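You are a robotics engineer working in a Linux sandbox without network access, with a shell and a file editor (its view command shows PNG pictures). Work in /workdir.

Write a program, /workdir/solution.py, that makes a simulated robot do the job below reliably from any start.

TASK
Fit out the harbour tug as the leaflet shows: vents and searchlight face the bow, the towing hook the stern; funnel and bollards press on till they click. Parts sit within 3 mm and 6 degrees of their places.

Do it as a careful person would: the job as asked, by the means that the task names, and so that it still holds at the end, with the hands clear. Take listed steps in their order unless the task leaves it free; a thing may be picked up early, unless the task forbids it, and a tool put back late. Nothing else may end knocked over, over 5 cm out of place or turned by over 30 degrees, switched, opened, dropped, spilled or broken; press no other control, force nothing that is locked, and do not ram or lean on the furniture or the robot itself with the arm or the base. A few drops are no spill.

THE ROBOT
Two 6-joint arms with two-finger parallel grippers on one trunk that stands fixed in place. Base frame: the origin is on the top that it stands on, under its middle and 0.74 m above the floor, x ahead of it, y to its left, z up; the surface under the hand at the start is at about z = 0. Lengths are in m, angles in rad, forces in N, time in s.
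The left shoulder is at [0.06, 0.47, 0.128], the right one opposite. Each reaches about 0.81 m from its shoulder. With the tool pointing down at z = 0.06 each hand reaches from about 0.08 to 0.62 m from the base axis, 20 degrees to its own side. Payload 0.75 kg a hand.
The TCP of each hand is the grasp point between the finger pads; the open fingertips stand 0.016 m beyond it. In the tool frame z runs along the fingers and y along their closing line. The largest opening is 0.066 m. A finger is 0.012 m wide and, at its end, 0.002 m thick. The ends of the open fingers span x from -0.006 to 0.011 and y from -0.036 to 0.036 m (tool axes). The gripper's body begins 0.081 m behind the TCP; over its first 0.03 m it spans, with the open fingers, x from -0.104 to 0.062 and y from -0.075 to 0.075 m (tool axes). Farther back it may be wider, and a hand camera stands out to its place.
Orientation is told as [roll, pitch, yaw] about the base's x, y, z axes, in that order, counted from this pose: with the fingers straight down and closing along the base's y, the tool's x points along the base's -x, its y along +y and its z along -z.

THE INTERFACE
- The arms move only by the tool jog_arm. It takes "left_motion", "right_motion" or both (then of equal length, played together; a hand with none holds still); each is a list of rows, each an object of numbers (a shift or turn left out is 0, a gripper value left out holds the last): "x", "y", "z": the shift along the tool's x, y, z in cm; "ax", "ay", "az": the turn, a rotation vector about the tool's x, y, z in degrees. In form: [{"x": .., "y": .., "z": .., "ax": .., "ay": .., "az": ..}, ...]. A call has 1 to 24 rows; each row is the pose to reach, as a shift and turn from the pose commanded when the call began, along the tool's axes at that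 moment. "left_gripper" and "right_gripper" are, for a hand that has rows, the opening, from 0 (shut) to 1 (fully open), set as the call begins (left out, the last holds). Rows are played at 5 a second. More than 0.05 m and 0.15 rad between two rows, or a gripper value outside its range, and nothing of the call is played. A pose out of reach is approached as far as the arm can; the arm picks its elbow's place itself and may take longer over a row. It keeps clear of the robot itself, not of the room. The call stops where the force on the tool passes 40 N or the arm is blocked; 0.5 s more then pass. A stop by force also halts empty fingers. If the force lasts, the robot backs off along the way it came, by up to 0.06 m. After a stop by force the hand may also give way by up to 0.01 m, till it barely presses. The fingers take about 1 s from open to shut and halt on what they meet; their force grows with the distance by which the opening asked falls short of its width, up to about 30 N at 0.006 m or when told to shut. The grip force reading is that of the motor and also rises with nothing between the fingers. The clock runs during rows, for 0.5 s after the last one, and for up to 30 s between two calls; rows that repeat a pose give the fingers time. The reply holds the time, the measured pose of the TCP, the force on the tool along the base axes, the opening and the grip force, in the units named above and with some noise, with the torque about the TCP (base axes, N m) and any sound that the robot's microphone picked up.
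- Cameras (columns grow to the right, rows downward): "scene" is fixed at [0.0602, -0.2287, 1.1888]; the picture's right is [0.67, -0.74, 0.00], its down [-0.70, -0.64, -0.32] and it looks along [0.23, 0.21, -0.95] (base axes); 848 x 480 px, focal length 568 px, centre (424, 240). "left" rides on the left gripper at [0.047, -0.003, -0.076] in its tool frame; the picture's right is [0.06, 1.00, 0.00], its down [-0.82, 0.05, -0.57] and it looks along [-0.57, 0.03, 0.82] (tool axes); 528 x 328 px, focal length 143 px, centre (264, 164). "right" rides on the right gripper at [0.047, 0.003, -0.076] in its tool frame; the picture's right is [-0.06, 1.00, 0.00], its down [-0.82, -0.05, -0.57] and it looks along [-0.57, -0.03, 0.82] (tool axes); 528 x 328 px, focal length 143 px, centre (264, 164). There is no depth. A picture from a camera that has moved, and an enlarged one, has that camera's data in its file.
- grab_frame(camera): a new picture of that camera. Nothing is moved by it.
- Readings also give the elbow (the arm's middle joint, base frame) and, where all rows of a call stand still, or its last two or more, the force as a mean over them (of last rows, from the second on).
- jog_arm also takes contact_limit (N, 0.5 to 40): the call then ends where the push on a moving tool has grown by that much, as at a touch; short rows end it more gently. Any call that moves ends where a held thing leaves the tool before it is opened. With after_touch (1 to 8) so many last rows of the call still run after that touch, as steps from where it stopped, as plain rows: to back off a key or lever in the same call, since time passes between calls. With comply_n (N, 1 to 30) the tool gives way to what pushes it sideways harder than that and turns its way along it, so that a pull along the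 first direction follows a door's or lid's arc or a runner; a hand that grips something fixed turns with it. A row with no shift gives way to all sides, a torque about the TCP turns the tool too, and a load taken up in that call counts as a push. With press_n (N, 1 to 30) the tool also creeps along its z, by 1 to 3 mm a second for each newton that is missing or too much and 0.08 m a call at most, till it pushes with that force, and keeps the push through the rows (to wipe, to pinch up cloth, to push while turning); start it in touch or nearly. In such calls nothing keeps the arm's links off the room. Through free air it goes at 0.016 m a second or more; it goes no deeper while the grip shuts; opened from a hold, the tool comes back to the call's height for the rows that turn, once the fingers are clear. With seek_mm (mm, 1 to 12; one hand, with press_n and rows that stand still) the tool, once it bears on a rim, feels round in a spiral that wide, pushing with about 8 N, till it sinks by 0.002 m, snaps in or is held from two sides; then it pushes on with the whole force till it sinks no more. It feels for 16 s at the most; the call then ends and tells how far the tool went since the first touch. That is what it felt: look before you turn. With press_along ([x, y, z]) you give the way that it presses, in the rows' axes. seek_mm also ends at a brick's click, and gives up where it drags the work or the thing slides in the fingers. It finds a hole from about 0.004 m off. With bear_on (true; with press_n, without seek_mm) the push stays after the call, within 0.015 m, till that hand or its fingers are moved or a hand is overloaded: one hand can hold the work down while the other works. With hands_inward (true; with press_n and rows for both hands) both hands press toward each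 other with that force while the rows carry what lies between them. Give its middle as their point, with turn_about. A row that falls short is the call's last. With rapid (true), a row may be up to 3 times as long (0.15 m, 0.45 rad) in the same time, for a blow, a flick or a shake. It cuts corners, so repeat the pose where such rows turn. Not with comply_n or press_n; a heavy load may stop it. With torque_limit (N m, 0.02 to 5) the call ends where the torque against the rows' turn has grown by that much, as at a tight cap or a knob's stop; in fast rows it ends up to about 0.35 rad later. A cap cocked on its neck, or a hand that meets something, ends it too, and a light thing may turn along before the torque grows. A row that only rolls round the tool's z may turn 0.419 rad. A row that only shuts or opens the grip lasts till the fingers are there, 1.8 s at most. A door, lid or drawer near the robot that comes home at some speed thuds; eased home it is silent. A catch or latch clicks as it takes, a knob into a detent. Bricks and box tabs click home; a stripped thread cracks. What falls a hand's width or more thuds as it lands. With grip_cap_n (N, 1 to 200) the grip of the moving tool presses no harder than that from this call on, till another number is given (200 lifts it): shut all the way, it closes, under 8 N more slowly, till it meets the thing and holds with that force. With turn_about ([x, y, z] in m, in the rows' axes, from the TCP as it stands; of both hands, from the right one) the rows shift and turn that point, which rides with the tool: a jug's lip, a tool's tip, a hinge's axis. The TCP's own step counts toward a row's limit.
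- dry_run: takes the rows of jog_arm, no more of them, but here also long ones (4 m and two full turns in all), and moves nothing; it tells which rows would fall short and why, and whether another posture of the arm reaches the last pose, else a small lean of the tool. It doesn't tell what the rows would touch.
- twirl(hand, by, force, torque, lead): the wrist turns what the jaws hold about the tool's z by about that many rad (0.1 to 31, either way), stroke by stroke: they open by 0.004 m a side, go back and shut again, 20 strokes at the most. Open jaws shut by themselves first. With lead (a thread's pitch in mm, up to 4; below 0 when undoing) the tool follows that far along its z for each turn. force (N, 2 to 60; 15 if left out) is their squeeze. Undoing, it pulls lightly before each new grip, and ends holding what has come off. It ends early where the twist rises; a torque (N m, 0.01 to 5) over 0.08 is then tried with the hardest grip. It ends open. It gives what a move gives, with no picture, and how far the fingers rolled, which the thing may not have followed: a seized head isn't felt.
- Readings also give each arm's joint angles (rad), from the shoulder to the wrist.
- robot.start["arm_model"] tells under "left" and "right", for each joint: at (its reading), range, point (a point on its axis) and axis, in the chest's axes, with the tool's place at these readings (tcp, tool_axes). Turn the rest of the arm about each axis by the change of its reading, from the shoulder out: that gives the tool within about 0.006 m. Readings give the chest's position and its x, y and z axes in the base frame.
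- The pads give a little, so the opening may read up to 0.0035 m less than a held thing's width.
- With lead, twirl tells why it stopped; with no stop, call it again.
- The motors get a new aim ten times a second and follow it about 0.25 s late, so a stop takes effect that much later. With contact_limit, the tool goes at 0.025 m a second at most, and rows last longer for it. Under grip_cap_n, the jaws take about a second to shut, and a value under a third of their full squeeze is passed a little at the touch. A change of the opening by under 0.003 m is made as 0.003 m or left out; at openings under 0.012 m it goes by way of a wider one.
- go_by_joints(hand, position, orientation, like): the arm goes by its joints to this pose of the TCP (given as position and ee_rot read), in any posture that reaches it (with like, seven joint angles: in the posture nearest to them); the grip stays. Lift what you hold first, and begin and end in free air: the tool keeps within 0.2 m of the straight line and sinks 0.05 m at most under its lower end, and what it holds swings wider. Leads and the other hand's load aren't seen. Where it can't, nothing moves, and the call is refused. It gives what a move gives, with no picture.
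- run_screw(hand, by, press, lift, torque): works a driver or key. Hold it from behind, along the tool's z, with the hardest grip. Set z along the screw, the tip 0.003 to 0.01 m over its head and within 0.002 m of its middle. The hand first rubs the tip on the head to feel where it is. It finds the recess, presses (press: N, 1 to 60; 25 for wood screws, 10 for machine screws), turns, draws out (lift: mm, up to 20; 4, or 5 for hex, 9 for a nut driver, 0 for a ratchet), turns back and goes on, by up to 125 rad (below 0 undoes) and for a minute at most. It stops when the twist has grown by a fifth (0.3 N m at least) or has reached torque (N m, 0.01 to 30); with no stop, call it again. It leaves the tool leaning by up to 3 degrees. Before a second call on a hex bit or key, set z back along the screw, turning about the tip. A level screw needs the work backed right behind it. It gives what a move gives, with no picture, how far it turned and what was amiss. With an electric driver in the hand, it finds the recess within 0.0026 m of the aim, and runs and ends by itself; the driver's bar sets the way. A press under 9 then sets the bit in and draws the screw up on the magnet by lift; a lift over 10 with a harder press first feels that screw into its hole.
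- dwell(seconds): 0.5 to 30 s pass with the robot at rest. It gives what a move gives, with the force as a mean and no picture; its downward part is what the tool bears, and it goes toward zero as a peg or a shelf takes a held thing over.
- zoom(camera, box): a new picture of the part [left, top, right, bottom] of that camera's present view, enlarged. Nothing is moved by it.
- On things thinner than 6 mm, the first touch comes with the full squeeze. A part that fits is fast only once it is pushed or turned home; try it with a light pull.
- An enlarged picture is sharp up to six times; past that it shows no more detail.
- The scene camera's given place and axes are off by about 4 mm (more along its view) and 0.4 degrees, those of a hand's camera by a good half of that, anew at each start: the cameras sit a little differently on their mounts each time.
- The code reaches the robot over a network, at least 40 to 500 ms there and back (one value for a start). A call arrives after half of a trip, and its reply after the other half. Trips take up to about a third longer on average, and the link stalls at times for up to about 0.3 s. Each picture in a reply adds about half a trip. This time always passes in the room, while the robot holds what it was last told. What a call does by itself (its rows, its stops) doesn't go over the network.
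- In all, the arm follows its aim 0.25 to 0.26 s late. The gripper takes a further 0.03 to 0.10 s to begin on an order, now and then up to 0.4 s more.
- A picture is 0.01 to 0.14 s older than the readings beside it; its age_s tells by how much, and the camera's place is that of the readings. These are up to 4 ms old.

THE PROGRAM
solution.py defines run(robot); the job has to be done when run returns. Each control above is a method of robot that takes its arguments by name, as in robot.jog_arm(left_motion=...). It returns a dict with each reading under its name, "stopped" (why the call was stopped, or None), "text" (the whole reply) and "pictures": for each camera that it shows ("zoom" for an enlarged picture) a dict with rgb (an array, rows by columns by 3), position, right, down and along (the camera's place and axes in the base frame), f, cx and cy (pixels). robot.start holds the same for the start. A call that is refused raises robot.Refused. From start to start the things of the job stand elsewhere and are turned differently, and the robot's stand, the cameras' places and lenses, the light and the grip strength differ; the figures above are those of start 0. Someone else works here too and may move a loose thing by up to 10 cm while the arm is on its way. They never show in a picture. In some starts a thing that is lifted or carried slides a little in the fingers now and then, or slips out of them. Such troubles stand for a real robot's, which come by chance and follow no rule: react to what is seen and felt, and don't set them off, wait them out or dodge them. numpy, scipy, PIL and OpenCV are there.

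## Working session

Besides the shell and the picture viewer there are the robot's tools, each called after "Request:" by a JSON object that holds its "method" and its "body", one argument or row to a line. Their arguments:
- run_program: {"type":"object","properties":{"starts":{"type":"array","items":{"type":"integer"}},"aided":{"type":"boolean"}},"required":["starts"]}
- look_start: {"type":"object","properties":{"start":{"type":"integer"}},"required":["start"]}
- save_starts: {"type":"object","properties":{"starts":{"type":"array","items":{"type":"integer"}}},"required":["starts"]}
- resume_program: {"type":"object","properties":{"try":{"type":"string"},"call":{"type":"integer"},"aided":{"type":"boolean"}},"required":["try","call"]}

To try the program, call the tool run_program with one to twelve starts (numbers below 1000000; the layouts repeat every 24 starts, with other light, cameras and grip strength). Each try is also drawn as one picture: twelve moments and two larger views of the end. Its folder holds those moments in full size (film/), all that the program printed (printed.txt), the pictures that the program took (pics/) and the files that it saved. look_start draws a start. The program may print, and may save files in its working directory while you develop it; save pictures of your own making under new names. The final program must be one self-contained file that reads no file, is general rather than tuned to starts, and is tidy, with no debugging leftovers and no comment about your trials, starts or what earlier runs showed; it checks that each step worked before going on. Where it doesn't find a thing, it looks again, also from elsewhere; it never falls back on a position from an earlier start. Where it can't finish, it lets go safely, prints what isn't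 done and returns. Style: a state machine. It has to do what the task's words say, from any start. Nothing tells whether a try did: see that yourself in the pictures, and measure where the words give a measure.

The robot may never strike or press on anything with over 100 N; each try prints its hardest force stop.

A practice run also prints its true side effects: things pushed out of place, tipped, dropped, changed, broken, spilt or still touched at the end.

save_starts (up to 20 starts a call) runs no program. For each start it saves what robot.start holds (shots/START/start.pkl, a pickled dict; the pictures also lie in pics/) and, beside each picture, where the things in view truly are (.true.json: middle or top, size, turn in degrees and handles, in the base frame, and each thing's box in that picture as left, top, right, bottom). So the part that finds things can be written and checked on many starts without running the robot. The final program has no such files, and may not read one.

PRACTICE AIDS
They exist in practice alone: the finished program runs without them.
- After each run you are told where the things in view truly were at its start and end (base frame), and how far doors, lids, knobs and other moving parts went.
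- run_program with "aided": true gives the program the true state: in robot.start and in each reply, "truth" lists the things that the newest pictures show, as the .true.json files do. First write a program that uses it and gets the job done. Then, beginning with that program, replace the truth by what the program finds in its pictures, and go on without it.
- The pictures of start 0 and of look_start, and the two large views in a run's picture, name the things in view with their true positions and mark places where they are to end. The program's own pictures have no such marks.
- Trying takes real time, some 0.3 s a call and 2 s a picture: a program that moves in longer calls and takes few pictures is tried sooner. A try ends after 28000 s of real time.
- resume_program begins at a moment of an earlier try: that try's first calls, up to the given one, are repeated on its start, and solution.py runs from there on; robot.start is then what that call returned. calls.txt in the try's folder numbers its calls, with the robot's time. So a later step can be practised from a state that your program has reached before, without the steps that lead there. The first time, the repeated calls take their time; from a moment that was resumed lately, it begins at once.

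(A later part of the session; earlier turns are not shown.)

```bash
cd /workdir; cat src/i_find.py
```

```text
# ---------------------------------------------------------------- finding parts in pictures

WORK_AREA = np.array([[-0.065, -0.56], [0.68, 0.56]])
DECK_POINTS = np.array([[x, y, DECK + 1] for x in range(-180, 180, 6) for y in range(-48, 49, 6)
                        if (abs(y) < 30 if abs(x) > 100 else abs(y) > 33)]) * MM


def on_table(points):
    return ((points[..., :2] > WORK_AREA[0]) & (points[..., :2] < WORK_AREA[1])).all(-1)


def level_doubt(T, shift, height, tilt, turn):
    """The covariance of a pose from deviations (mm, degrees) along and about the base's axes."""
    carry = adjoint(frame(axes=T[:3, :3].T))
    return carry @ spread([shift, shift, height], [tilt, tilt, turn]) @ carry.T


def swept(points, shifts):
    """The x, y and z of the points after each of the shifts."""
    return np.float32(points.T.copy())[:, None] + np.float32(shifts.T.copy())[:, :, None]


class Spot:
    """A place where a picture shows something unknown: a convex outline at the height of a low part."""

    def __init__(self, outline):
        self.outline, self.middle = outline, (outline.min(0) + outline.max(0)) / 2
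        self.radius = np.linalg.norm(outline - self.middle, axis=1).max()


class Search:
    """Tells parts from the bare table in one picture; but names the known things that are to be looked for too."""

    level, ground, doubt = 0.0, (0, 0, -0.1), (2, 0.3, 0.3, 6)

    def __init__(self, site, shot, but=()):
        self.site, self.shot, self.but, self.likenesses = site, shot, list(but), {}
        self.refresh()
        tint = np.log((self.view.image + 10) / (self.grey() + 10))
        self.tint = np.stack([tint[..., 0] - tint[..., 1], tint[..., 2] - tint[..., 1], tint.mean(2)])
        self.bare = np.maximum(self.likeness(self.ground), 0.3)

    def grey(self):
        """The table's colour in this picture, or in the camera's last one that showed enough of it."""
        enough = self.free.mean() > 0.1
        if enough or self.shot.camera not in self.site.greys:
            pixels = self.view.image[(self.free > 0) | (not enough)][::7]
            dull = np.ptp(pixels, axis=1) / (pixels.mean(1) + 1)
            self.site.greys[self.shot.camera] = np.median(pixels[dull <= np.percentile(dull, 55)], 0)
        return self.site.greys[self.shot.camera]

    def shows_ground(self, points):
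        free = (np.abs(points[..., :2] - WORK_AREA.mean(0)) < np.ptp(WORK_AREA, axis=0) / 2 + 0.03).all(-1)
        free[free] = ~self.view.blockers.hides(points[free], self.view.pose[:3, 3], 2 * MM)
        return free

    def refresh(self):
        """Works out anew where the picture shows the ground, as far as the known things go."""
        self.view = self.site.view(self.shot, self.but)
        pixels = np.stack(np.meshgrid(*[np.arange(1.5, size, 4) for size in self.view.shape]), -1)
        free = self.shows_ground(self.view.on_level(pixels, self.level))
        self.free = cv2.resize(free.astype(np.uint8), tuple(self.view.shape), interpolation=cv2.INTER_NEAREST)

    def likeness(self, colour):
        if colour not in self.likenesses:
            (red, blue, light), depth = self.tint, float(np.hypot(*colour[:2]))
            share = np.clip((red * colour[0] + blue * colour[1]) / (depth ** 2 + 1e-6), 0.55, 1.2)
            off = ((red - share * colour[0]) ** 2 + (blue - share * colour[1]) ** 2) / (0.06 + 0.1 * depth) ** 2
            light = np.maximum(light, colour[2]) if colour == COLOURS["black"] else light
            self.likenesses[colour] = np.exp(-0.5 * (off + (light - colour[2]) ** 2 / (0.4 + 0.4 * min(depth, 0.5)) ** 2))
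        return self.likenesses[colour]

    def hints(self, names):
        """For each colour, how much more each pixel is like it than like the ground."""
        return np.array([self.likeness(COLOURS[name]) - self.bare for name in names])

    def scale(self, point):
        """Pixels to the metre at a point."""
        return self.view.f / max((point - self.view.pose[:3, 3]) @ self.view.pose[:3, 2], 0.03)

    def spots(self):
        """The places on the table where there are edges or colours that nothing known accounts for."""
        sharp = self.view.edge_field(1).max(0) > 50
        odd = (np.hypot(self.tint[0], self.tint[1]) > 0.25) | (self.tint[2] > 0.35)
        marks = (sharp | odd) * cv2.erode(self.free, np.ones((3, 3)))
        _, labels, stats, _ = cv2.connectedComponentsWithStats(cv2.morphologyEx(marks, cv2.MORPH_CLOSE, np.ones((5, 5))))
        spots = []
        for label in np.nonzero(stats[1:, cv2.CC_STAT_AREA] > 12)[0] + 1:
            pixels = cv2.convexHull(np.argwhere(labels == label)[:, ::-1].astype(np.float32))[:, 0]
            spot = Spot(self.view.on_level(pixels, 0.012))
            if on_table(spot.middle) and min(cv2.minAreaRect(pixels)[1]) > 4 * MM * self.scale(spot.middle):
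                spot.marks = stats[label, cv2.CC_STAT_AREA] / self.scale(spot.middle) ** 2
                spots.append(spot)
        return sorted(spots, key=lambda spot: -spot.marks)

    def spot_of(self, thing):
        corners = thing.corners()
        corners[:, 2] = np.minimum(corners[:, 2], 0.05)
        return Spot(self.view.on_level(self.view.project(corners), 0.012))

    def judge(self, kind, fit):
        """Adds to a fit how well the colours agree, how much of the part shows, and what it explains in all."""
        eye = apply(inverse(fit.pose), self.view.pose[:3, 3])
        points, colours = kind.model.surface(eye)
        points = apply(fit.pose, points)
        seen = self.view.sees(points)
        length = fit.count * 3.0 / self.scale(fit.pose[:3, 3]) / MM
        fit.kind, fit.shown, fit.traced, fit.tinted, fit.score = kind, seen.mean(), (fit.support - 0.3) * length, 0.0, 0.0
        if seen.any():
            names, which = np.unique(colours[seen], return_inverse=True)
            local = apply(inverse(self.view.pose), points[seen]).T
            fit.tinted = self.view.look_up(np.array([self.likeness(COLOURS[name]) for name in names]), which, local).mean()
            hint = self.view.look_up(self.hints(names), which, local).mean()
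            fit.score = (fit.support - 0.35 + 0.6 * hint) * length
        return fit

    def confirm(self, kind, T, cov):
        """Fits a part near a pose."""
        return self.judge(kind, locate(kind.model, self.view, T, cov + self.shot.doubt(T), 3.0, 1500))

    def guesses(self, kind, rest, spot):
        """The likeliest poses of a part that lies in a certain way at a spot."""
        view, model, scale = self.view, kind.model, self.scale(spot.middle)
        radius = np.linalg.norm(apply(rest, model.points)[:, :2], axis=1).max()
        step = max(radius / 9, 1.3 / scale, spot.radius / 25, 1.3 * MM)
        span = np.arange(0, spot.radius + 0.6 * radius, step)
        shifts = np.stack(np.meshgrid(*[np.r_[-span[:0:-1], span]] * 2, [0.0]), -1).reshape(-1, 3)
        centre = view.on_level(view.project(spot.middle), self.level + min(apply(rest, model.centre)[2], 0.025))
        centre[2] = self.level
        period = 2 * np.pi / (kind.turns if abs(rest[2, 2]) > 0.99 else 1)
        names = sorted(set(model.colours) - {""})
        layers = self.hints(names) * self.free
        into_view = inverse(view.pose)
        shifts = shifts @ view.pose[:3, :3]

        def colour_scores(layers, T, shifts, most):
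            points, colours = model.surface(apply(inverse(T), view.pose[:3, 3]))
            some = slice(None, None, len(points) // most + 1)
            places = swept(apply(into_view @ T, points[some]), shifts)
            return view.look_up(layers, np.searchsorted(names, colours[some]), places).mean(1)

        inside = cv2.fillConvexPoly(np.zeros_like(self.free), cv2.convexHull(np.int32(view.project(spot.outline))), 1)
        likely = (layers + self.bare) * (inside & self.free)
        rough = np.max([colour_scores(likely, frame(centre, rot_z(yaw)) @ rest, shifts, 25)
                        for yaw in np.arange(0, period, np.pi / 4)], 0)
        if rough.max() < 0.15:
            return []
        shifts = shifts[np.argsort(-rough)[:250]]
        first = shifts[:30].mean(0)
        centre, shifts = centre + view.pose[:3, :3] @ first, shifts - first
        blur = 2 * int(0.8 * step * scale + 0.5) + 1
        field = (view.edge_field(blur) - 35) * (self.free > 0)
        found = []
        for yaw in np.arange(0, period - 1e-6, period / np.ceil(period / min(1.8 * step / radius, 0.27))):
            T = frame(centre, rot_z(yaw)) @ rest
            trace = view.outline(model, T, max(3.0, radius * scale / 9), blocked=False)
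            edges = view.look_up(field, trace.directions(), swept(apply(trace.local, trace.points), shifts))
            scores = edges @ trace.shares() / 100 + 0.6 * colour_scores(layers, T, shifts, 50)
            found.append((scores.max(), yaw, shifted(T, view.pose[:3, :3] @ shifts[scores.argmax()])))
        peaks = [entry for before, entry, after in zip(found[-1:] + found, found, found[1:] + found[:1])
                 if entry[0] >= max(before[0], after[0], 0.05)]
        return [(score, T) for score, _, T in peaks]

    def recognise(self, kinds, spot, any_way=False):
        """The fits of parts at a spot, the best first."""
        fits = []
        for kind in kinds:
            found = [entry for rest in (kind.rests if any_way else kind.usual) for entry in self.guesses(kind, rest, spot)]
            found.sort(key=lambda entry: -entry[0])
            fits += [self.confirm(kind, T, level_doubt(T, *self.doubt)) for score, T in found[:4] if score > 0.6 * found[0][0]]
        return sorted(fits, key=lambda fit: -fit.score)


class DeckSearch(Search):
    """Looks for parts that have come to lie on the hull, at about a level and maybe tilted."""

    ground, doubt = (0.185, -0.36, 0.0), (2, 5, 8, 8)

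    def __init__(self, site, shot, level):
        self.level = level
        super().__init__(site, shot)

    def grey(self):
        points = apply(self.site.hull(), DECK_POINTS)
        column, row = np.int32(self.view.project(points[self.view.sees(points, 0.0)]) + 0.5).T
        if len(row) < 15:
            return self.site.greys[self.shot.camera]
        return (np.median(self.view.image[row, column], 0) + 10) / [1.37, 1.137, 0.793] - 10

    def shows_ground(self, points):
        floors = [HULL] + [slot.thing for slot in self.site.fitted() if slot.step < 4]
        free = (np.abs(apply(inverse(self.site.hull()), points) - HULL.centre) < HULL.size / 2 + 0.015)[..., :2].all(-1)
        free[free] = ~Cover(self.site.blockers(self.shot, floors)).hides(points[free], self.view.pose[:3, 3], MM)
        return free

    def spots(self):
        """Squares that cover the deck, as far as the picture shows it."""
        square = np.array([[-1, -1, 0], [1, -1, 0], [1, 1, 0], [-1, 1, 0]]) * 0.03
        spots = [Spot(apply(self.site.hull(), square + [x, y, self.level + 0.012]))
                 for x in np.arange(-0.192, 0.22, 0.05) for y in (-0.045, 0.0, 0.045)]
        return [spot for spot in spots if self.view.frames(spot.middle[None], 20).all()]

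    def settled(self, fit):
        """The fit's pose, moved along the line of sight till the part rests on something; None if it can't."""
        model = fit.kind.model
        shifts = np.outer(np.arange(-15, 15, 0.5) * MM, unit(apply(fit.pose, model.centre) - self.view.pose[:3, 3]))
        free = Room(self.site.solids()).for_load(frames(fit.pose[:3, 3] + shifts, fit.pose[:3, :3]), model) > -MM
        return shifted(fit.pose, shifts[free][-1]) if free.any() and not free[-1] else None


def alike(kind, A, B):
    """Whether two poses of a part are much the same, but for its equal turns."""
    turn = min(gap(A, B @ equal)[1] for equal in kind.equals)
    return turn < 0.5 and np.linalg.norm(apply(A, kind.model.centre) - apply(B, kind.model.centre)) < 0.4 * kind.model.size.max()


def plain(fit):
    return fit.support > 0.55 and fit.tinted > 0.25 and fit.shown > 0.6


def likely(fit):
    return fit.support > 0.5 and fit.tinted > (0.25 if fit.support < 0.75 else 0.12) and fit.score > 20


def borne_out(fit):
    """Whether a fit bears out a part that was known to be there."""
    return likely(fit) or fit.support > 0.62 and fit.traced > 25


def take_stock(site, shot, any_way=False, keep=()):
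    """Brings the list of loose parts, other than those to keep, in line with a picture."""
    search, doubted = Search(site, shot), []
    for thing in site.loose():
        if thing not in keep and search.view.frames(thing.corners()).all():
            search.view = site.view(shot, [thing])
            fit = search.confirm(thing.kind, thing.pose, thing.cov)
            if thing.sure and borne_out(fit):
                if shot.arm and plain(fit):
                    thing.pose = fit.pose
            elif fit.shown > min(thing.shown, 0.6):
                site.things.remove(thing)
                doubted.append(thing)
    tried = []
    while True:
        search.refresh()
        spots = [search.spot_of(thing) for thing in doubted]
        spots = [spot for spot in search.spots() + spots if search.view.frames(spot.middle[None], 25).all()
                 and all(np.linalg.norm(spot.middle - middle) > 0.006 for middle in tried)]
        if not spots or len(tried) > 12:
            return
        tried.append(spots[0].middle)
        fits = search.recognise(site.wanted(), spots[0], any_way or any(thing.fallen() for thing in doubted))
        fits = [fit for fit in fits if likely(fit) and not site.occupied(fit)]
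        if fits and (plain(fits[0]) or fits[0].kind in site.missing()):
            best = fits[0]
            rivals = [fit.score for fit in fits if fit.kind is not best.kind or not alike(best.kind, fit.pose, best.pose)]
            thing = Thing(best.kind, best.pose, level_doubt(best.pose, 2, 0.5, 0.4, 3))
            former = [old for old in doubted if old.kind is best.kind and np.linalg.norm(old.middle() - thing.middle()) < 0.04]
            doubted = [old for old in doubted if old not in former]
            thing.shown, thing.eyes = best.shown, sum((old.eyes for old in former), [])
            thing.sure = bool(shot.arm) and plain(best) and max(rivals, default=0) < 0.86 * best.score
            site.add(thing)


def take_stock_aboard(site, shot):
    """Lists the missing parts that a picture shows lying on the hull or on its hatches."""
    fits = []
    for level in (DECK * MM - 0.004, 0.103)[:1 + any(slot.step > 2 for slot in site.fitted())]:
        search = DeckSearch(site, shot, level)
        fits += [(fit, search) for spot in search.spots() for fit in search.recognise(site.missing(), spot, True) if plain(fit)]
    for fit, search in sorted(fits, key=lambda found: -found[0].score):
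        pose = search.settled(fit) if likely(fit) and fit.kind in site.missing() and not site.occupied(fit) else None
        if pose is not None:
            thing = Thing(fit.kind, pose, level_doubt(pose, 2, 1.5, 4, 4))
            thing.sure = True
            site.add(thing)


def look_again(site, shot, thing):
    """Corrects the pose of a part, and of those beside it, by a close picture; tells whether it may still be there."""
    search, kind = Search(site, shot, [thing]), thing.kind
    best = search.confirm(kind, thing.pose, thing.cov)
    if not thing.aboard():
        for fit in search.recognise([kind], search.spot_of(thing), thing.fallen()):
            if fit.score > (1.05 if alike(kind, fit.pose, thing.pose) else 1.2) * best.score and not site.occupied(fit, [thing]):
                best = fit
    if not borne_out(best):
        return best.shown < 0.45
    thing.pose = min(best.pose @ kind.equals, key=lambda pose: gap(pose, thing.pose)[1])
    take_stock(site, shot, keep=[thing])
    return True


def scan(site, camera, any_way=False):
    """Looks over the table with one camera, and more closely at whatever is unknown or unsure."""
    rig = site.rig
    wide = Search(site, rig.shoot(camera))
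    eye, framed = wide.view.pose[:3, 3], []
    clear = wide.view.sees(site.unseen, 0.012, 20) & (np.linalg.norm(site.unseen - eye, axis=1) < wide.view.f / 380)
    site.unseen = site.unseen[~clear]
    spots = [spot for spot in wide.spots() if site.missing() and wide.scale(spot.middle) > 300]
    if camera in rig.arms:
        spots += [wide.spot_of(thing) for thing in site.loose() if not thing.sure and unit(eye - thing.middle())[2] > 0.8
                  and site.view(wide.shot, [thing]).sees(thing.skin()).mean() > 0.5]
    for spot in spots:
        if not any(view.frames(spot.outline, 25).all() for view in framed):
            shot = rig.shoot(camera, np.r_[spot.outline, spot.outline + 0.015 * UP], 0.025, 6.0)
            take_stock(site, shot, any_way)
            framed.append(shot.sight())


def table_points(site):
    """Points all over the bare table, a little above it."""
    steps = [np.arange(low + 0.02, high - 0.04, 0.02) for low, high in WORK_AREA.T]
    grid = np.stack(np.meshgrid(*steps, [0.01]), -1).reshape(-1, 3)
    if site.leaflet is not None:
        local = apply(inverse(site.leaflet), grid)
        grid = grid[(local[:, 0] < 0) | (np.abs(local[:, 1]) > 0.21)]
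    return grid[Cover(site.solids()).distance(grid, 0.02) > 0.008]


def deck_stations(site, point, reach):
    """Points round each of the stretches of the deck that lie within reach of a point, the nearest first."""
    corners = np.array([[x, y, z] for x in (-0.07, 0, 0.07) for y in (-0.06, 0, 0.06) for z in (0.085, 0.11)])
    stations = [apply(site.hull(), corners + [x, 0, 0]) for x in (-0.155, -0.05, 0.055, 0.16)]
    distances = [np.linalg.norm((points.mean(0) - point)[:2]) for points in stations]
    return [stations[k] for k in np.argsort(distances) if distances[k] < reach]


def look_at(site, points, distance, but=(), earlier=(), slant=0.0):
    """Takes a hand's camera to a good view of the points, at about a slant and unlike earlier ones; tells the arm."""
    middle, cover = (points.min(0) + points.max(0)) / 2, Cover(site.solids(but))
    ways = [rot_z(turn + lean) @ rot_y(lean) @ UP for lean in (0.1, 0.35, 0.6, 0.85) for turn in np.arange(6) * np.pi / 3]
    merits = [(~cover.hides(points, middle + distance * way)).mean() - 0.3 * (1 + 4 * slant) * (np.arccos(way[2]) - slant) ** 2
              - 0.5 * sum(unit(eye - middle) @ way > 0.93 for eye in earlier) for way in ways]
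    for k in np.argsort(merits)[::-1]:
        choices = [(effort(arm.joints(), posture) + 8 * np.linalg.norm(middle - arm.chain.base[:3, 3]), arm, posture)
                   for arm in site.rig.arms.values() if not arm.load
                   for posture in viewpoints(site, arm, middle + distance * ways[k], middle)[:1]]
        for _, arm, posture in sorted(choices, key=lambda choice: choice[0]):
            if route(site, arm, posture, FULL_OPENING) is not None:
                travel(site, arm, posture, FULL_OPENING)
                return arm
    return None
```

```bash
cd /workdir; cat src/k_hand.py src/d_with_kit.py
```

```text
# ---------------------------------------------------------------- handling a part

GENTLE_GRIP = 7


def in_tool(grip, shift, turn):
    """The covariance of a held part's pose from deviations (mm, degrees) along and about the axes at the pads."""
    carry = adjoint(inverse(grip) @ PAD)
    return carry @ spread(shift, turn) @ carry.T


def go(arm, target, pace=0.02, **options):
    stopped = arm.slide(target, pace, **options)
    if stopped:
        raise Trouble(stopped)


def ease_to(arm, target, within, tries):
    """Takes the tool straight to a pose, and corrects what it misses by along the base's axes."""
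    for _ in range(tries):
        go(arm, target, 0.012)
        if (np.abs(arm.pose()[:3, 3] - target[:3, 3]) < np.array(within) * MM).all():
            break


def go_above(site, access, shift, opening=None):
    travel(site, access.arm, access.arm.chain.solve(shifted(access.tool, shift))[0], opening)


def back_off(site, arm):
    """Takes a hand that was stopped into free air by the roomiest way."""
    here, room, choices = arm.pose(), Room(site.solids()), []
    arm.adrift = False
    for way in (UP, unit(UP - here[:3, 2]), -here[:3, 2]):
        if arm.straight(here, shifted(here, 0.05 * way)) is not None:
            tools = frames(here[:3, 3] + np.outer([0.01, 0.02, 0.035, 0.05], way), here[:3, :3])
            choices.append((room.for_hand(tools, arm.opening()).sum(), way))
    if choices and here[2, 3] < 0.28:
        arm.slide(shifted(here, 0.05 * max(choices, key=lambda choice: choice[0])[1]))
    arm.take_up()
    if arm.aim_guessed:
        park(site, arm)


def holds(arm, width):
    return abs(arm.opening() - width + 0.5 * MM) < max(4 * MM, 0.12 * width) and arm.opening() > 2.5 * MM


def is_empty(arm, width):
    return arm.opening() < max(min(width - 6 * MM, 0.5 * width), 2.5 * MM)


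def grasp(access, thing, width):
    """Closes the fingers on a part; tells whether they hold it."""
    arm = access.arm
    if abs(arm.opening() - access.opening) > 1.5 * MM:
        arm.set_fingers(access.opening)
    go(arm, shifted(access.tool, 0.012 * unit(access.empty)))
    ease_to(arm, access.tool, (1.5, 1.5, 1.2), 3)
    for _ in range(2):
        if apply(arm.pose(), hand_at(access.opening))[:, 2].min() < 5 * MM and arm.pushes_down() > 8:
            go(arm, shifted(arm.pose(), 1.5 * MM * UP))
    missed = to_twist(inverse(access.tool @ PAD) @ arm.pose() @ PAD) * [1, 0, 1, 0, 1, 0]
    arm.set_fingers(0.0, GENTLE_GRIP)
    arm.set_fingers(0.0)
    thing.grip = PAD @ inverse(from_twist(missed)) @ inverse(PAD) @ access.grip
    return holds(arm, width)


def study_grip(site, arm):
    """Finds in a picture how the part sits in the fingers; gives the fit, or None if it can't be made out."""
    thing = arm.load
    shot = site.rig.shoot(arm.side, apply(arm.pose() @ thing.grip, thing.model.box), 0.012)
    search, T, best = Search(site, shot, [thing]), shot.tool() @ thing.grip, None
    for margin, *doubt in ((0.0, (0.7, 0.4, 0.7), (1, 1.5, 1)), (0.04, (3, 0.6, 3), (2, 9, 2)), (0.1, (5, 1, 5), (6, 20, 6))):
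        if not best or best.support < 0.55 or margin < 0.1:
            fit = search.judge(thing.kind, locate(thing.model, search.view, T, in_tool(thing.grip, *doubt), 3.0, 3000))
            fit.traced -= 50 * gap(T, fit.pose)[1]
            best = fit if not best or fit.support > best.support + margin and fit.traced > best.traced else best
    if best.support < 0.42:
        return None
    thing.grip = inverse(shot.tool()) @ best.pose
    return best


def study_ground(site, arm, slot):
    """Where pictures show a slot to be, by the hull and by the part that bears the slot."""
    hull = site.learn_from_hull(site.rig.zoom(arm.side, np.array([264, 110]), 0.67))
    seen = np.eye(4) if hull is None else hull @ inverse(site.hull())
    if slot.bearer:
        bearer = slot.bearer.thing
        search, T = Search(site, site.rig.shoot(arm.side, bearer.corners(), 0.008), [bearer]), seen @ bearer.pose
        fit = search.judge(bearer.kind, locate(bearer.model, search.view, T, bearer.cov + search.shot.wobble(T), 3.0, 1500))
        if fit.support > 0.55 and fit.shown > 0.25 and gap(T, fit.pose)[0] < 2 * MM:
            return fit.pose @ slot.place
    return seen @ site.place_of(slot)


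def bear_down(arm, target, force, pace=0.01, rest=0):
    """Lowers the tool toward a pose and pushes down with a force; tells how far above the pose it stays."""
    path = arm.straight(arm.pose(), target)
    if path is None:
        raise Trouble("the way leaves the arm's reach")
    stopped = arm.follow(np.r_[path, path[-1:]], pace, push=-force * UP, rest=rest)
    if stopped:
        raise Trouble(stopped)
    return arm.pose()[2, 3] - target[2, 3]


def press_home(arm, slot, most):
    """Pushes straight down, harder each time, till a click is heard or the force reads as high as it may."""
    here, force = arm.pose(), 9
    while force < 34 and not slot.clicked and arm.pushes_down() < most:
        bear_down(arm, frame([*here[:2, 3], arm.pose()[2, 3] - 0.5 * MM], here[:3, :3]), force, 0.012, 2)
        force += 4 if arm.pushes_down() < 27 else 2


def rise_over(seat, pose, model):
    """How far the highest corner of a part's underside stands above its seat."""
    return apply(inverse(seat) @ pose, model.box[::2])[:, 2].max()


class Hunch:
    """Where, beside the place that the pictures gave, a seat may truly lie."""

    STEP, CATCH = 0.25 * MM, 1.1 * MM

    def __init__(self):
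        self.offsets = np.stack(np.meshgrid(*[np.arange(-20, 21) * self.STEP] * 2, [0.0], indexing="ij"), -1)[:, :, 0]
        squares = (self.offsets ** 2).sum(-1)
        self.odds = np.exp(-0.5 * squares / (0.8 * MM) ** 2) + 0.04 * np.exp(-0.5 * squares / (2 * MM) ** 2)

    def best(self):
        return self.offsets.reshape(-1, 3)[cv2.GaussianBlur(self.odds, (0, 0), 0.7 * self.CATCH / self.STEP).argmax()]

    def rule_out(self, offset):
        self.odds *= 1 - 0.85 / (1 + (np.linalg.norm((self.offsets - offset)[..., :2], axis=-1) / self.CATCH) ** 6)


def try_seat(site, arm, slot, seat, hunch, force):
    """Lowers the held part once where its seat most likely is; tells whether it went all the way down."""
    thing, entry = arm.load, arm.load.kind.entry
    tool = shifted(seat, hunch.best()) @ inverse(thing.grip)
    ease_to(arm, shifted(tool, (entry + 3.5 * MM) * UP), (0.6, 0.6, 1.5), 3)
    left = bear_down(arm, shifted(tool, max(0.3 * entry, entry - 6 * MM) * UP), 2.5)
    offset, sank = (arm.pose() @ thing.grip - seat)[:3, 3], left < min(0.7 * entry, 6 * MM) - 2.6 * MM
    if sank:
        here = arm.pose()
        bear_down(arm, frame([*here[:2, 3], tool[2, 3]], here[:3, :3]), force)
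        study_grip(site, arm)
        if slot.clicked or rise_over(seat, arm.pose() @ thing.grip, thing.model) < min(0.45 * entry, 3.5 * MM):
            return True
    hunch.rule_out(offset)
    here = arm.pose()
    go(arm, shifted(here, (entry + 4 * MM - apply(inverse(seat) @ here @ thing.grip, thing.model.box)[:, 2].min()) * UP))
    return False


def misplacement(kind, seat, pose):
    """The shift and the angle by which a part is off its seat, allowing for its equal turns."""
    low = np.minimum(kind.model.centre, [np.inf, np.inf, 0.02])
    shift = apply(pose, low) - apply(seat, low)
    if kind.turns == ROUND:
        return shift, np.arccos(min(seat[:3, 2] @ pose[:3, 2], 1))
    return shift, min(gap(seat @ equal, pose)[1] for equal in kind.equals)


def study_seated(site, shot, thing, seat):
    """Fits a part at its seat and about it; gives the better fit, and whether that has the part in its place."""
    search, kind, best = Search(site, shot, [thing]), thing.kind, None
    for rise, doubt in ((0.0, (0.5, 0.3, 0.5, 2.0)), (0.4 * kind.entry, (1.5, 0.4 * kind.entry / MM, 4.0, 4.0))):
        pose = shifted(seat, rise * UP)
        fit = search.judge(kind, locate(kind.model, search.view, pose, level_doubt(pose, *doubt) + shot.wobble(pose), 3.0, 2500))
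        if not best or fit.support > best.support + (0.13 if best.support > 0.6 else 0.04) and fit.traced > best.traced:
            best = fit
    shift, turn = misplacement(kind, seat, best.pose)
    sight = unit(apply(seat, kind.model.centre) - shot.pose()[:3, 3])
    across, along = np.linalg.norm(np.cross(shift, sight)), abs(shift @ sight)
    return best, best.support > 0.5 and across < 1.7 * MM and along < 3.5 * MM and turn < 5 * DEG


def on_its_stud(kind, seat, pose):
    """Whether a part has entered its seat, so that a push can take it home."""
    shift, turn = misplacement(kind, seat, pose)
    return np.linalg.norm(shift[:2]) < 3 * MM and shift[2] < kind.entry - MM and turn < 12 * DEG


def seen_aslant(site, arm, thing):
    """Whether a hand's camera has a clear, slanting view of a part from where it is."""
    camera = Camera({**site.rig.wide[arm.side], "rgb": np.empty(site.rig.shapes[arm.side][::-1])}, site.rig.eye(arm.side),
                    site.solids([thing]) + [(solid, arm.pose()) for solid in finger_solids(arm.opening())])
    sight = thing.middle() - camera.pose[:3, 3]
    return (np.linalg.norm(sight) < 0.25 and unit(sight)[2] > -0.85 and unit(sight) @ camera.pose[:3, 2] > 0.75
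            and camera.sees(thing.skin()).mean() > 0.7)

# ---------------------------------------------------------------- the parts' kinds and places

# Each colour as the logarithms of red and of blue over green and of its brightness, all against the table's grey.
COLOURS = {"black": (0.03, -0.02, -1.15), "blue": (-0.4, 0.47, -0.36), "brass": (0.3, -0.7, -0.55),
           "brown": (0.45, -0.3, -0.7), "cream": (0.02, -0.11, 0.36), "fir": (-0.39, -0.31, -0.88),
           "green": (-0.5, -0.56, -0.58), "lead": (0.0, 0.02, -0.4), "maroon": (0.6, -0.1, -1.2),
           "ochre": (0.26, -0.51, -0.12), "pale": (0.01, -0.01, 0.16), "pine": (0.19, -0.35, -0.02),
           "red": (1.05, -0.08, -0.68), "rope": (0.1, -0.21, 0.02), "rust": (0.7, -0.44, -0.7),
           "steel": (0.03, -0.03, -0.29), "white": (0.01, -0.03, 0.33), "wood": (0.32, -0.38, -0.22),
           "yellow": (0.14, -1.05, -0.04)}
ROUND = 24
FINGERTIP, PAD_MIDDLE = 16.3, 3.4


def pinch(axis, width, places, cost=0.0, depth=4.0):
    """Places where the fingers can close along an axis, reaching past each by depth."""
    return [(np.array(place, float), np.eye(3)[axis] if np.isscalar(axis) else axis, width, cost, depth) for place in places]


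def faces(length, width, heights, cost=0.0, x=0.0):
    """Pinches on the four sides of a block, at their middles and towards their ends."""
    pinches = []
    for axis, across, along in ((1, width, length), (0, length, width)):
        steps = [0.0] if along < 30 else np.linspace(7 - along / 2, along / 2 - 7, 3 if along < 60 else 5)
        for step in steps if across < 60 else ():
            pinches += pinch(axis, across, [[x + step * axis, step * (1 - axis), z] for z in heights], cost + abs(step) / 20)
    return pinches


def shaft(diameter, heights, cost=0.0, depth=4.0, x=0.0):
    """Pinches all round an upright cylinder."""
    return [one for a in np.arange(ROUND // 2) * 2 * np.pi / ROUND
            for one in pinch(rot_z(a)[:, 0], diameter, [[x, 0, z] for z in heights], cost, depth)]


class Kind:
    """One kind of part: turns counts its equal turns about z, and it sinks by entry (mm) into its seat."""

    def __init__(self, name, model, turns, pinches, entry=8.0, clicks=False):
        self.name, self.model, self.turns, self.entry, self.clicks = name, model, turns, entry * MM, clicks
        self.equals = frames(np.zeros(3), spin(2, np.arange(turns) * 2 * np.pi / turns))
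        grasps, widths, costs = [], [], []
        for place, axis, width, cost, depth in pinches:
            for side in (axis, -axis):
                ahead = -UP if abs(side[2]) < 0.5 else np.eye(3)[0]
                axes = np.c_[np.cross(side, ahead), side, ahead] @ spin(1, np.arange(48) * np.pi / 24)
                grasps.append(frames((place - axes @ [PAD_MIDDLE, 0, FINGERTIP - depth]) * MM, axes))
                widths.append(np.full(48, width * MM))
                costs.append(np.full(48, cost))
        self.grasps, self.widths, self.costs = map(np.concatenate, (grasps, widths, costs))
        self.crown = model.points[np.linalg.norm(model.points[:, :2], axis=1) < 3.5 * MM, 2].max() * UP
        self.families = self.find_families()
        self.rests = self.find_rests()
        self.usual = [rest for rest in self.rests if abs(rest[2, 2] - (not clicks)) < 0.1][:1]

    def find_families(self):
        """Numbers the grasps so that those which differ by an equal turn have the same number."""
        keys = [(grasps[:, :3] * [1, 1, 1, 50]).reshape(-1, 12) for grasps in (self.grasps, self.equals[-1] @ self.grasps)]
        distance, after = cKDTree(keys[0]).query(keys[1])
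        families = np.arange(len(self.grasps))
        after = np.where(distance < 1e-3, after, families)
        for _ in range(self.turns):
            families = np.minimum(families, families[after])
        return families

    def find_rests(self):
        """The poses in which the part can lie on a level, with its middle over the origin, the steadiest first."""
        points = np.concatenate([s.corners + s.radius * np.sign(s.corners - s.corners.mean(0)) for s in self.model.solids])
        points = points - self.model.points.mean(0)
        ups = -ConvexHull(points).equations[:, :3]
        found = []
        for up in ups[np.unique(ups.round(3), axis=0, return_index=True)[1]]:
            R = Rotation.align_vectors([UP], [up])[0].as_matrix()
            laid = points @ R.T
            foot = cv2.convexHull(np.float32(laid[laid[:, 2] < laid[:, 2].min() + 0.05 * MM, :2] / MM))
            found.append((cv2.pointPolygonTest(foot, (0, 0), True) * MM / -laid[:, 2].min(), R))
        rests = []
        for steadiness, R in sorted(found, key=lambda entry: -entry[0]):
            if steadiness > 0.08 and all((self.equals[:, :3, :3] @ R[2] @ rest[2, :3]).max() < 0.95 for rest in rests):
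                lowest = min((s.corners @ R[2]).min() - s.radius for s in self.model.solids)
                rests.append(frame([*-(R @ self.model.centre)[:2], -lowest], R))
        return rests


class Slot:
    """A part's place (mm) on the hull, or on the part in another slot, and the leaflet's step that fills it."""

    def __init__(self, step, kind, place, bearer=None):
        self.step, self.kind, self.place, self.bearer = step, kind, frame(np.array(place) * MM), bearer
        self.clear()

    def clear(self):
        self.thing, self.clicked, self.reviewed, self.presses = None, False, False, 0

    def wants_click(self):
        return self.kind.clicks and not self.clicked


def kit_slots():
    """The leaflet's steps; every part's x is to point to the bow."""
    motor = Kind("drive motor", drive_motor(), 2, pinch(1, 21, [[x, 0, 17.4] for x in (0, -9, 9)], depth=3.5)
                 + pinch(0, 30, [[0, 0, 19]], 1.0), entry=4)
    ballast = Kind("ballast weight", ballast_weight(), 2, faces(34, 26, (12, 16)) + pinch(2, 22, [[0, 0, 11]], 1.0), entry=4)
    battery = Kind("battery pack", battery_pack(), 2, faces(35, 19, (13, 18)) + pinch(2, 25.5, [[0, 0, 13]], 1.0), entry=4)
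    receiver = Kind("radio receiver", radio_receiver(), 2, faces(28, 22, (11, 15)) + pinch(2, 22, [[0, 0, 11]], 1.0), entry=4)
    casing = Kind("engine casing", engine_casing(), 1, faces(92, 58, (24, 29)) + shaft(14, [41], 4.0, 3.5, 20)
                  + pinch(2, 36, [[x, 0, 18] for x in (0, 38, -38)], 3.0), entry=14)
    house = Kind("deckhouse", deckhouse(), 1, faces(92, 58, (26, 34)) + faces(24, 28, [46], 3.0, 16)
                 + pinch(2, 42, [[x, y, 21] for x in (-8, 38) for y in (-20, 20)], 3.0), entry=14)
    bitt = Kind("bollard", bollard(), ROUND, shaft(12, [10], depth=3.0) + pinch(2, 22, [[0, 0, 11]], 1.0, 3.0), clicks=True)
    winch = Kind("anchor winch", anchor_winch(), 2, pinch(1, 28, [[0, 0, 19.5]]) + faces(22, 32, [6.5], 0.8))
    boat = Kind("lifeboat", lifeboat(), 2, pinch(1, 25.3, [[0, 0, 20.5]]) + pinch(0, 36, [[0, 0, 5.5]], 2.0)
                + pinch(2, 26, [[0, 0, 13]], 3.0))
    post = Kind("towing post", towing_post(), 1, pinch(1, 14, [[0, 0, z] for z in (13, 20)]) + pinch(0, 14, [[0, 0, 8]], 1.0)
                + pinch(2, 28, [[0, 0, 14]], 3.0))
    vent = Kind("cowl vent", cowl_vent(), 1, faces(13, 13, [7.5]) + shaft(9.4, [19], 1.0))
    stack = Kind("funnel", funnel(), ROUND, shaft(32, [34, 46], depth=6.0), entry=10, clicks=True)
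    bridge = Kind("wheelhouse", wheelhouse(), 2, faces(44, 46, (17, 25)) + faces(24, 28, [37.5], 4.0))
    roof = Kind("wheelhouse roof", wheelhouse_roof(), 2, faces(50, 54, [6]) + faces(6, 6, [16], 4.0)
                + pinch(2, 11, [[x, y, 5.5] for x, y in ((18, 0), (-18, 0), (0, 20), (0, -20))], 3.0), entry=5)
    lamp = Kind("searchlight", searchlight(), 1, pinch(1, 15, [[0, 0, 19.5]]) + pinch(0, 15.7, [[0, 0, 19.5]], 0.3)
                + faces(13, 13, [7], 0.3))
    pole = Kind("mast", mast(), 2, shaft(6.8, [56]) + shaft(6.5, [70], 0.3) + shaft(6.3, [84], 1.0) + faces(18, 18, [9]))
    bays = ((motor, -71.5), (ballast, -29.5), (battery, 29.5), (receiver, 71.5))
    slots = [Slot(2, kind, [x, 0, BAY_FLOOR]) for kind, x in bays]
    aft, fore = Slot(3, casing, [-50.5, 0, BAY_FLOOR]), Slot(3, house, [50.5, 0, BAY_FLOOR])
    slots += [aft, fore] + [Slot(4, bitt, [x, side * y, DECK]) for x, y in ((-157, 37), (130, 40)) for side in (1, -1)]
    slots += [Slot(5, kind, [x, 0, DECK]) for kind, x in ((winch, 163), (boat, -167), (post, -111))]
    slots += [Slot(6, vent, [-24, y, 36], aft) for y in (18, -18)] + [Slot(6, stack, [20, 0, 36], aft)]
    cabin = Slot(7, bridge, [16, 0, 42], fore)
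    top = Slot(8, roof, [0, 0, 34], cabin)
    return slots + [cabin, top, Slot(9, lamp, [0, 0, 11], top), Slot(9, pole, [118, 0, DECK])]
```

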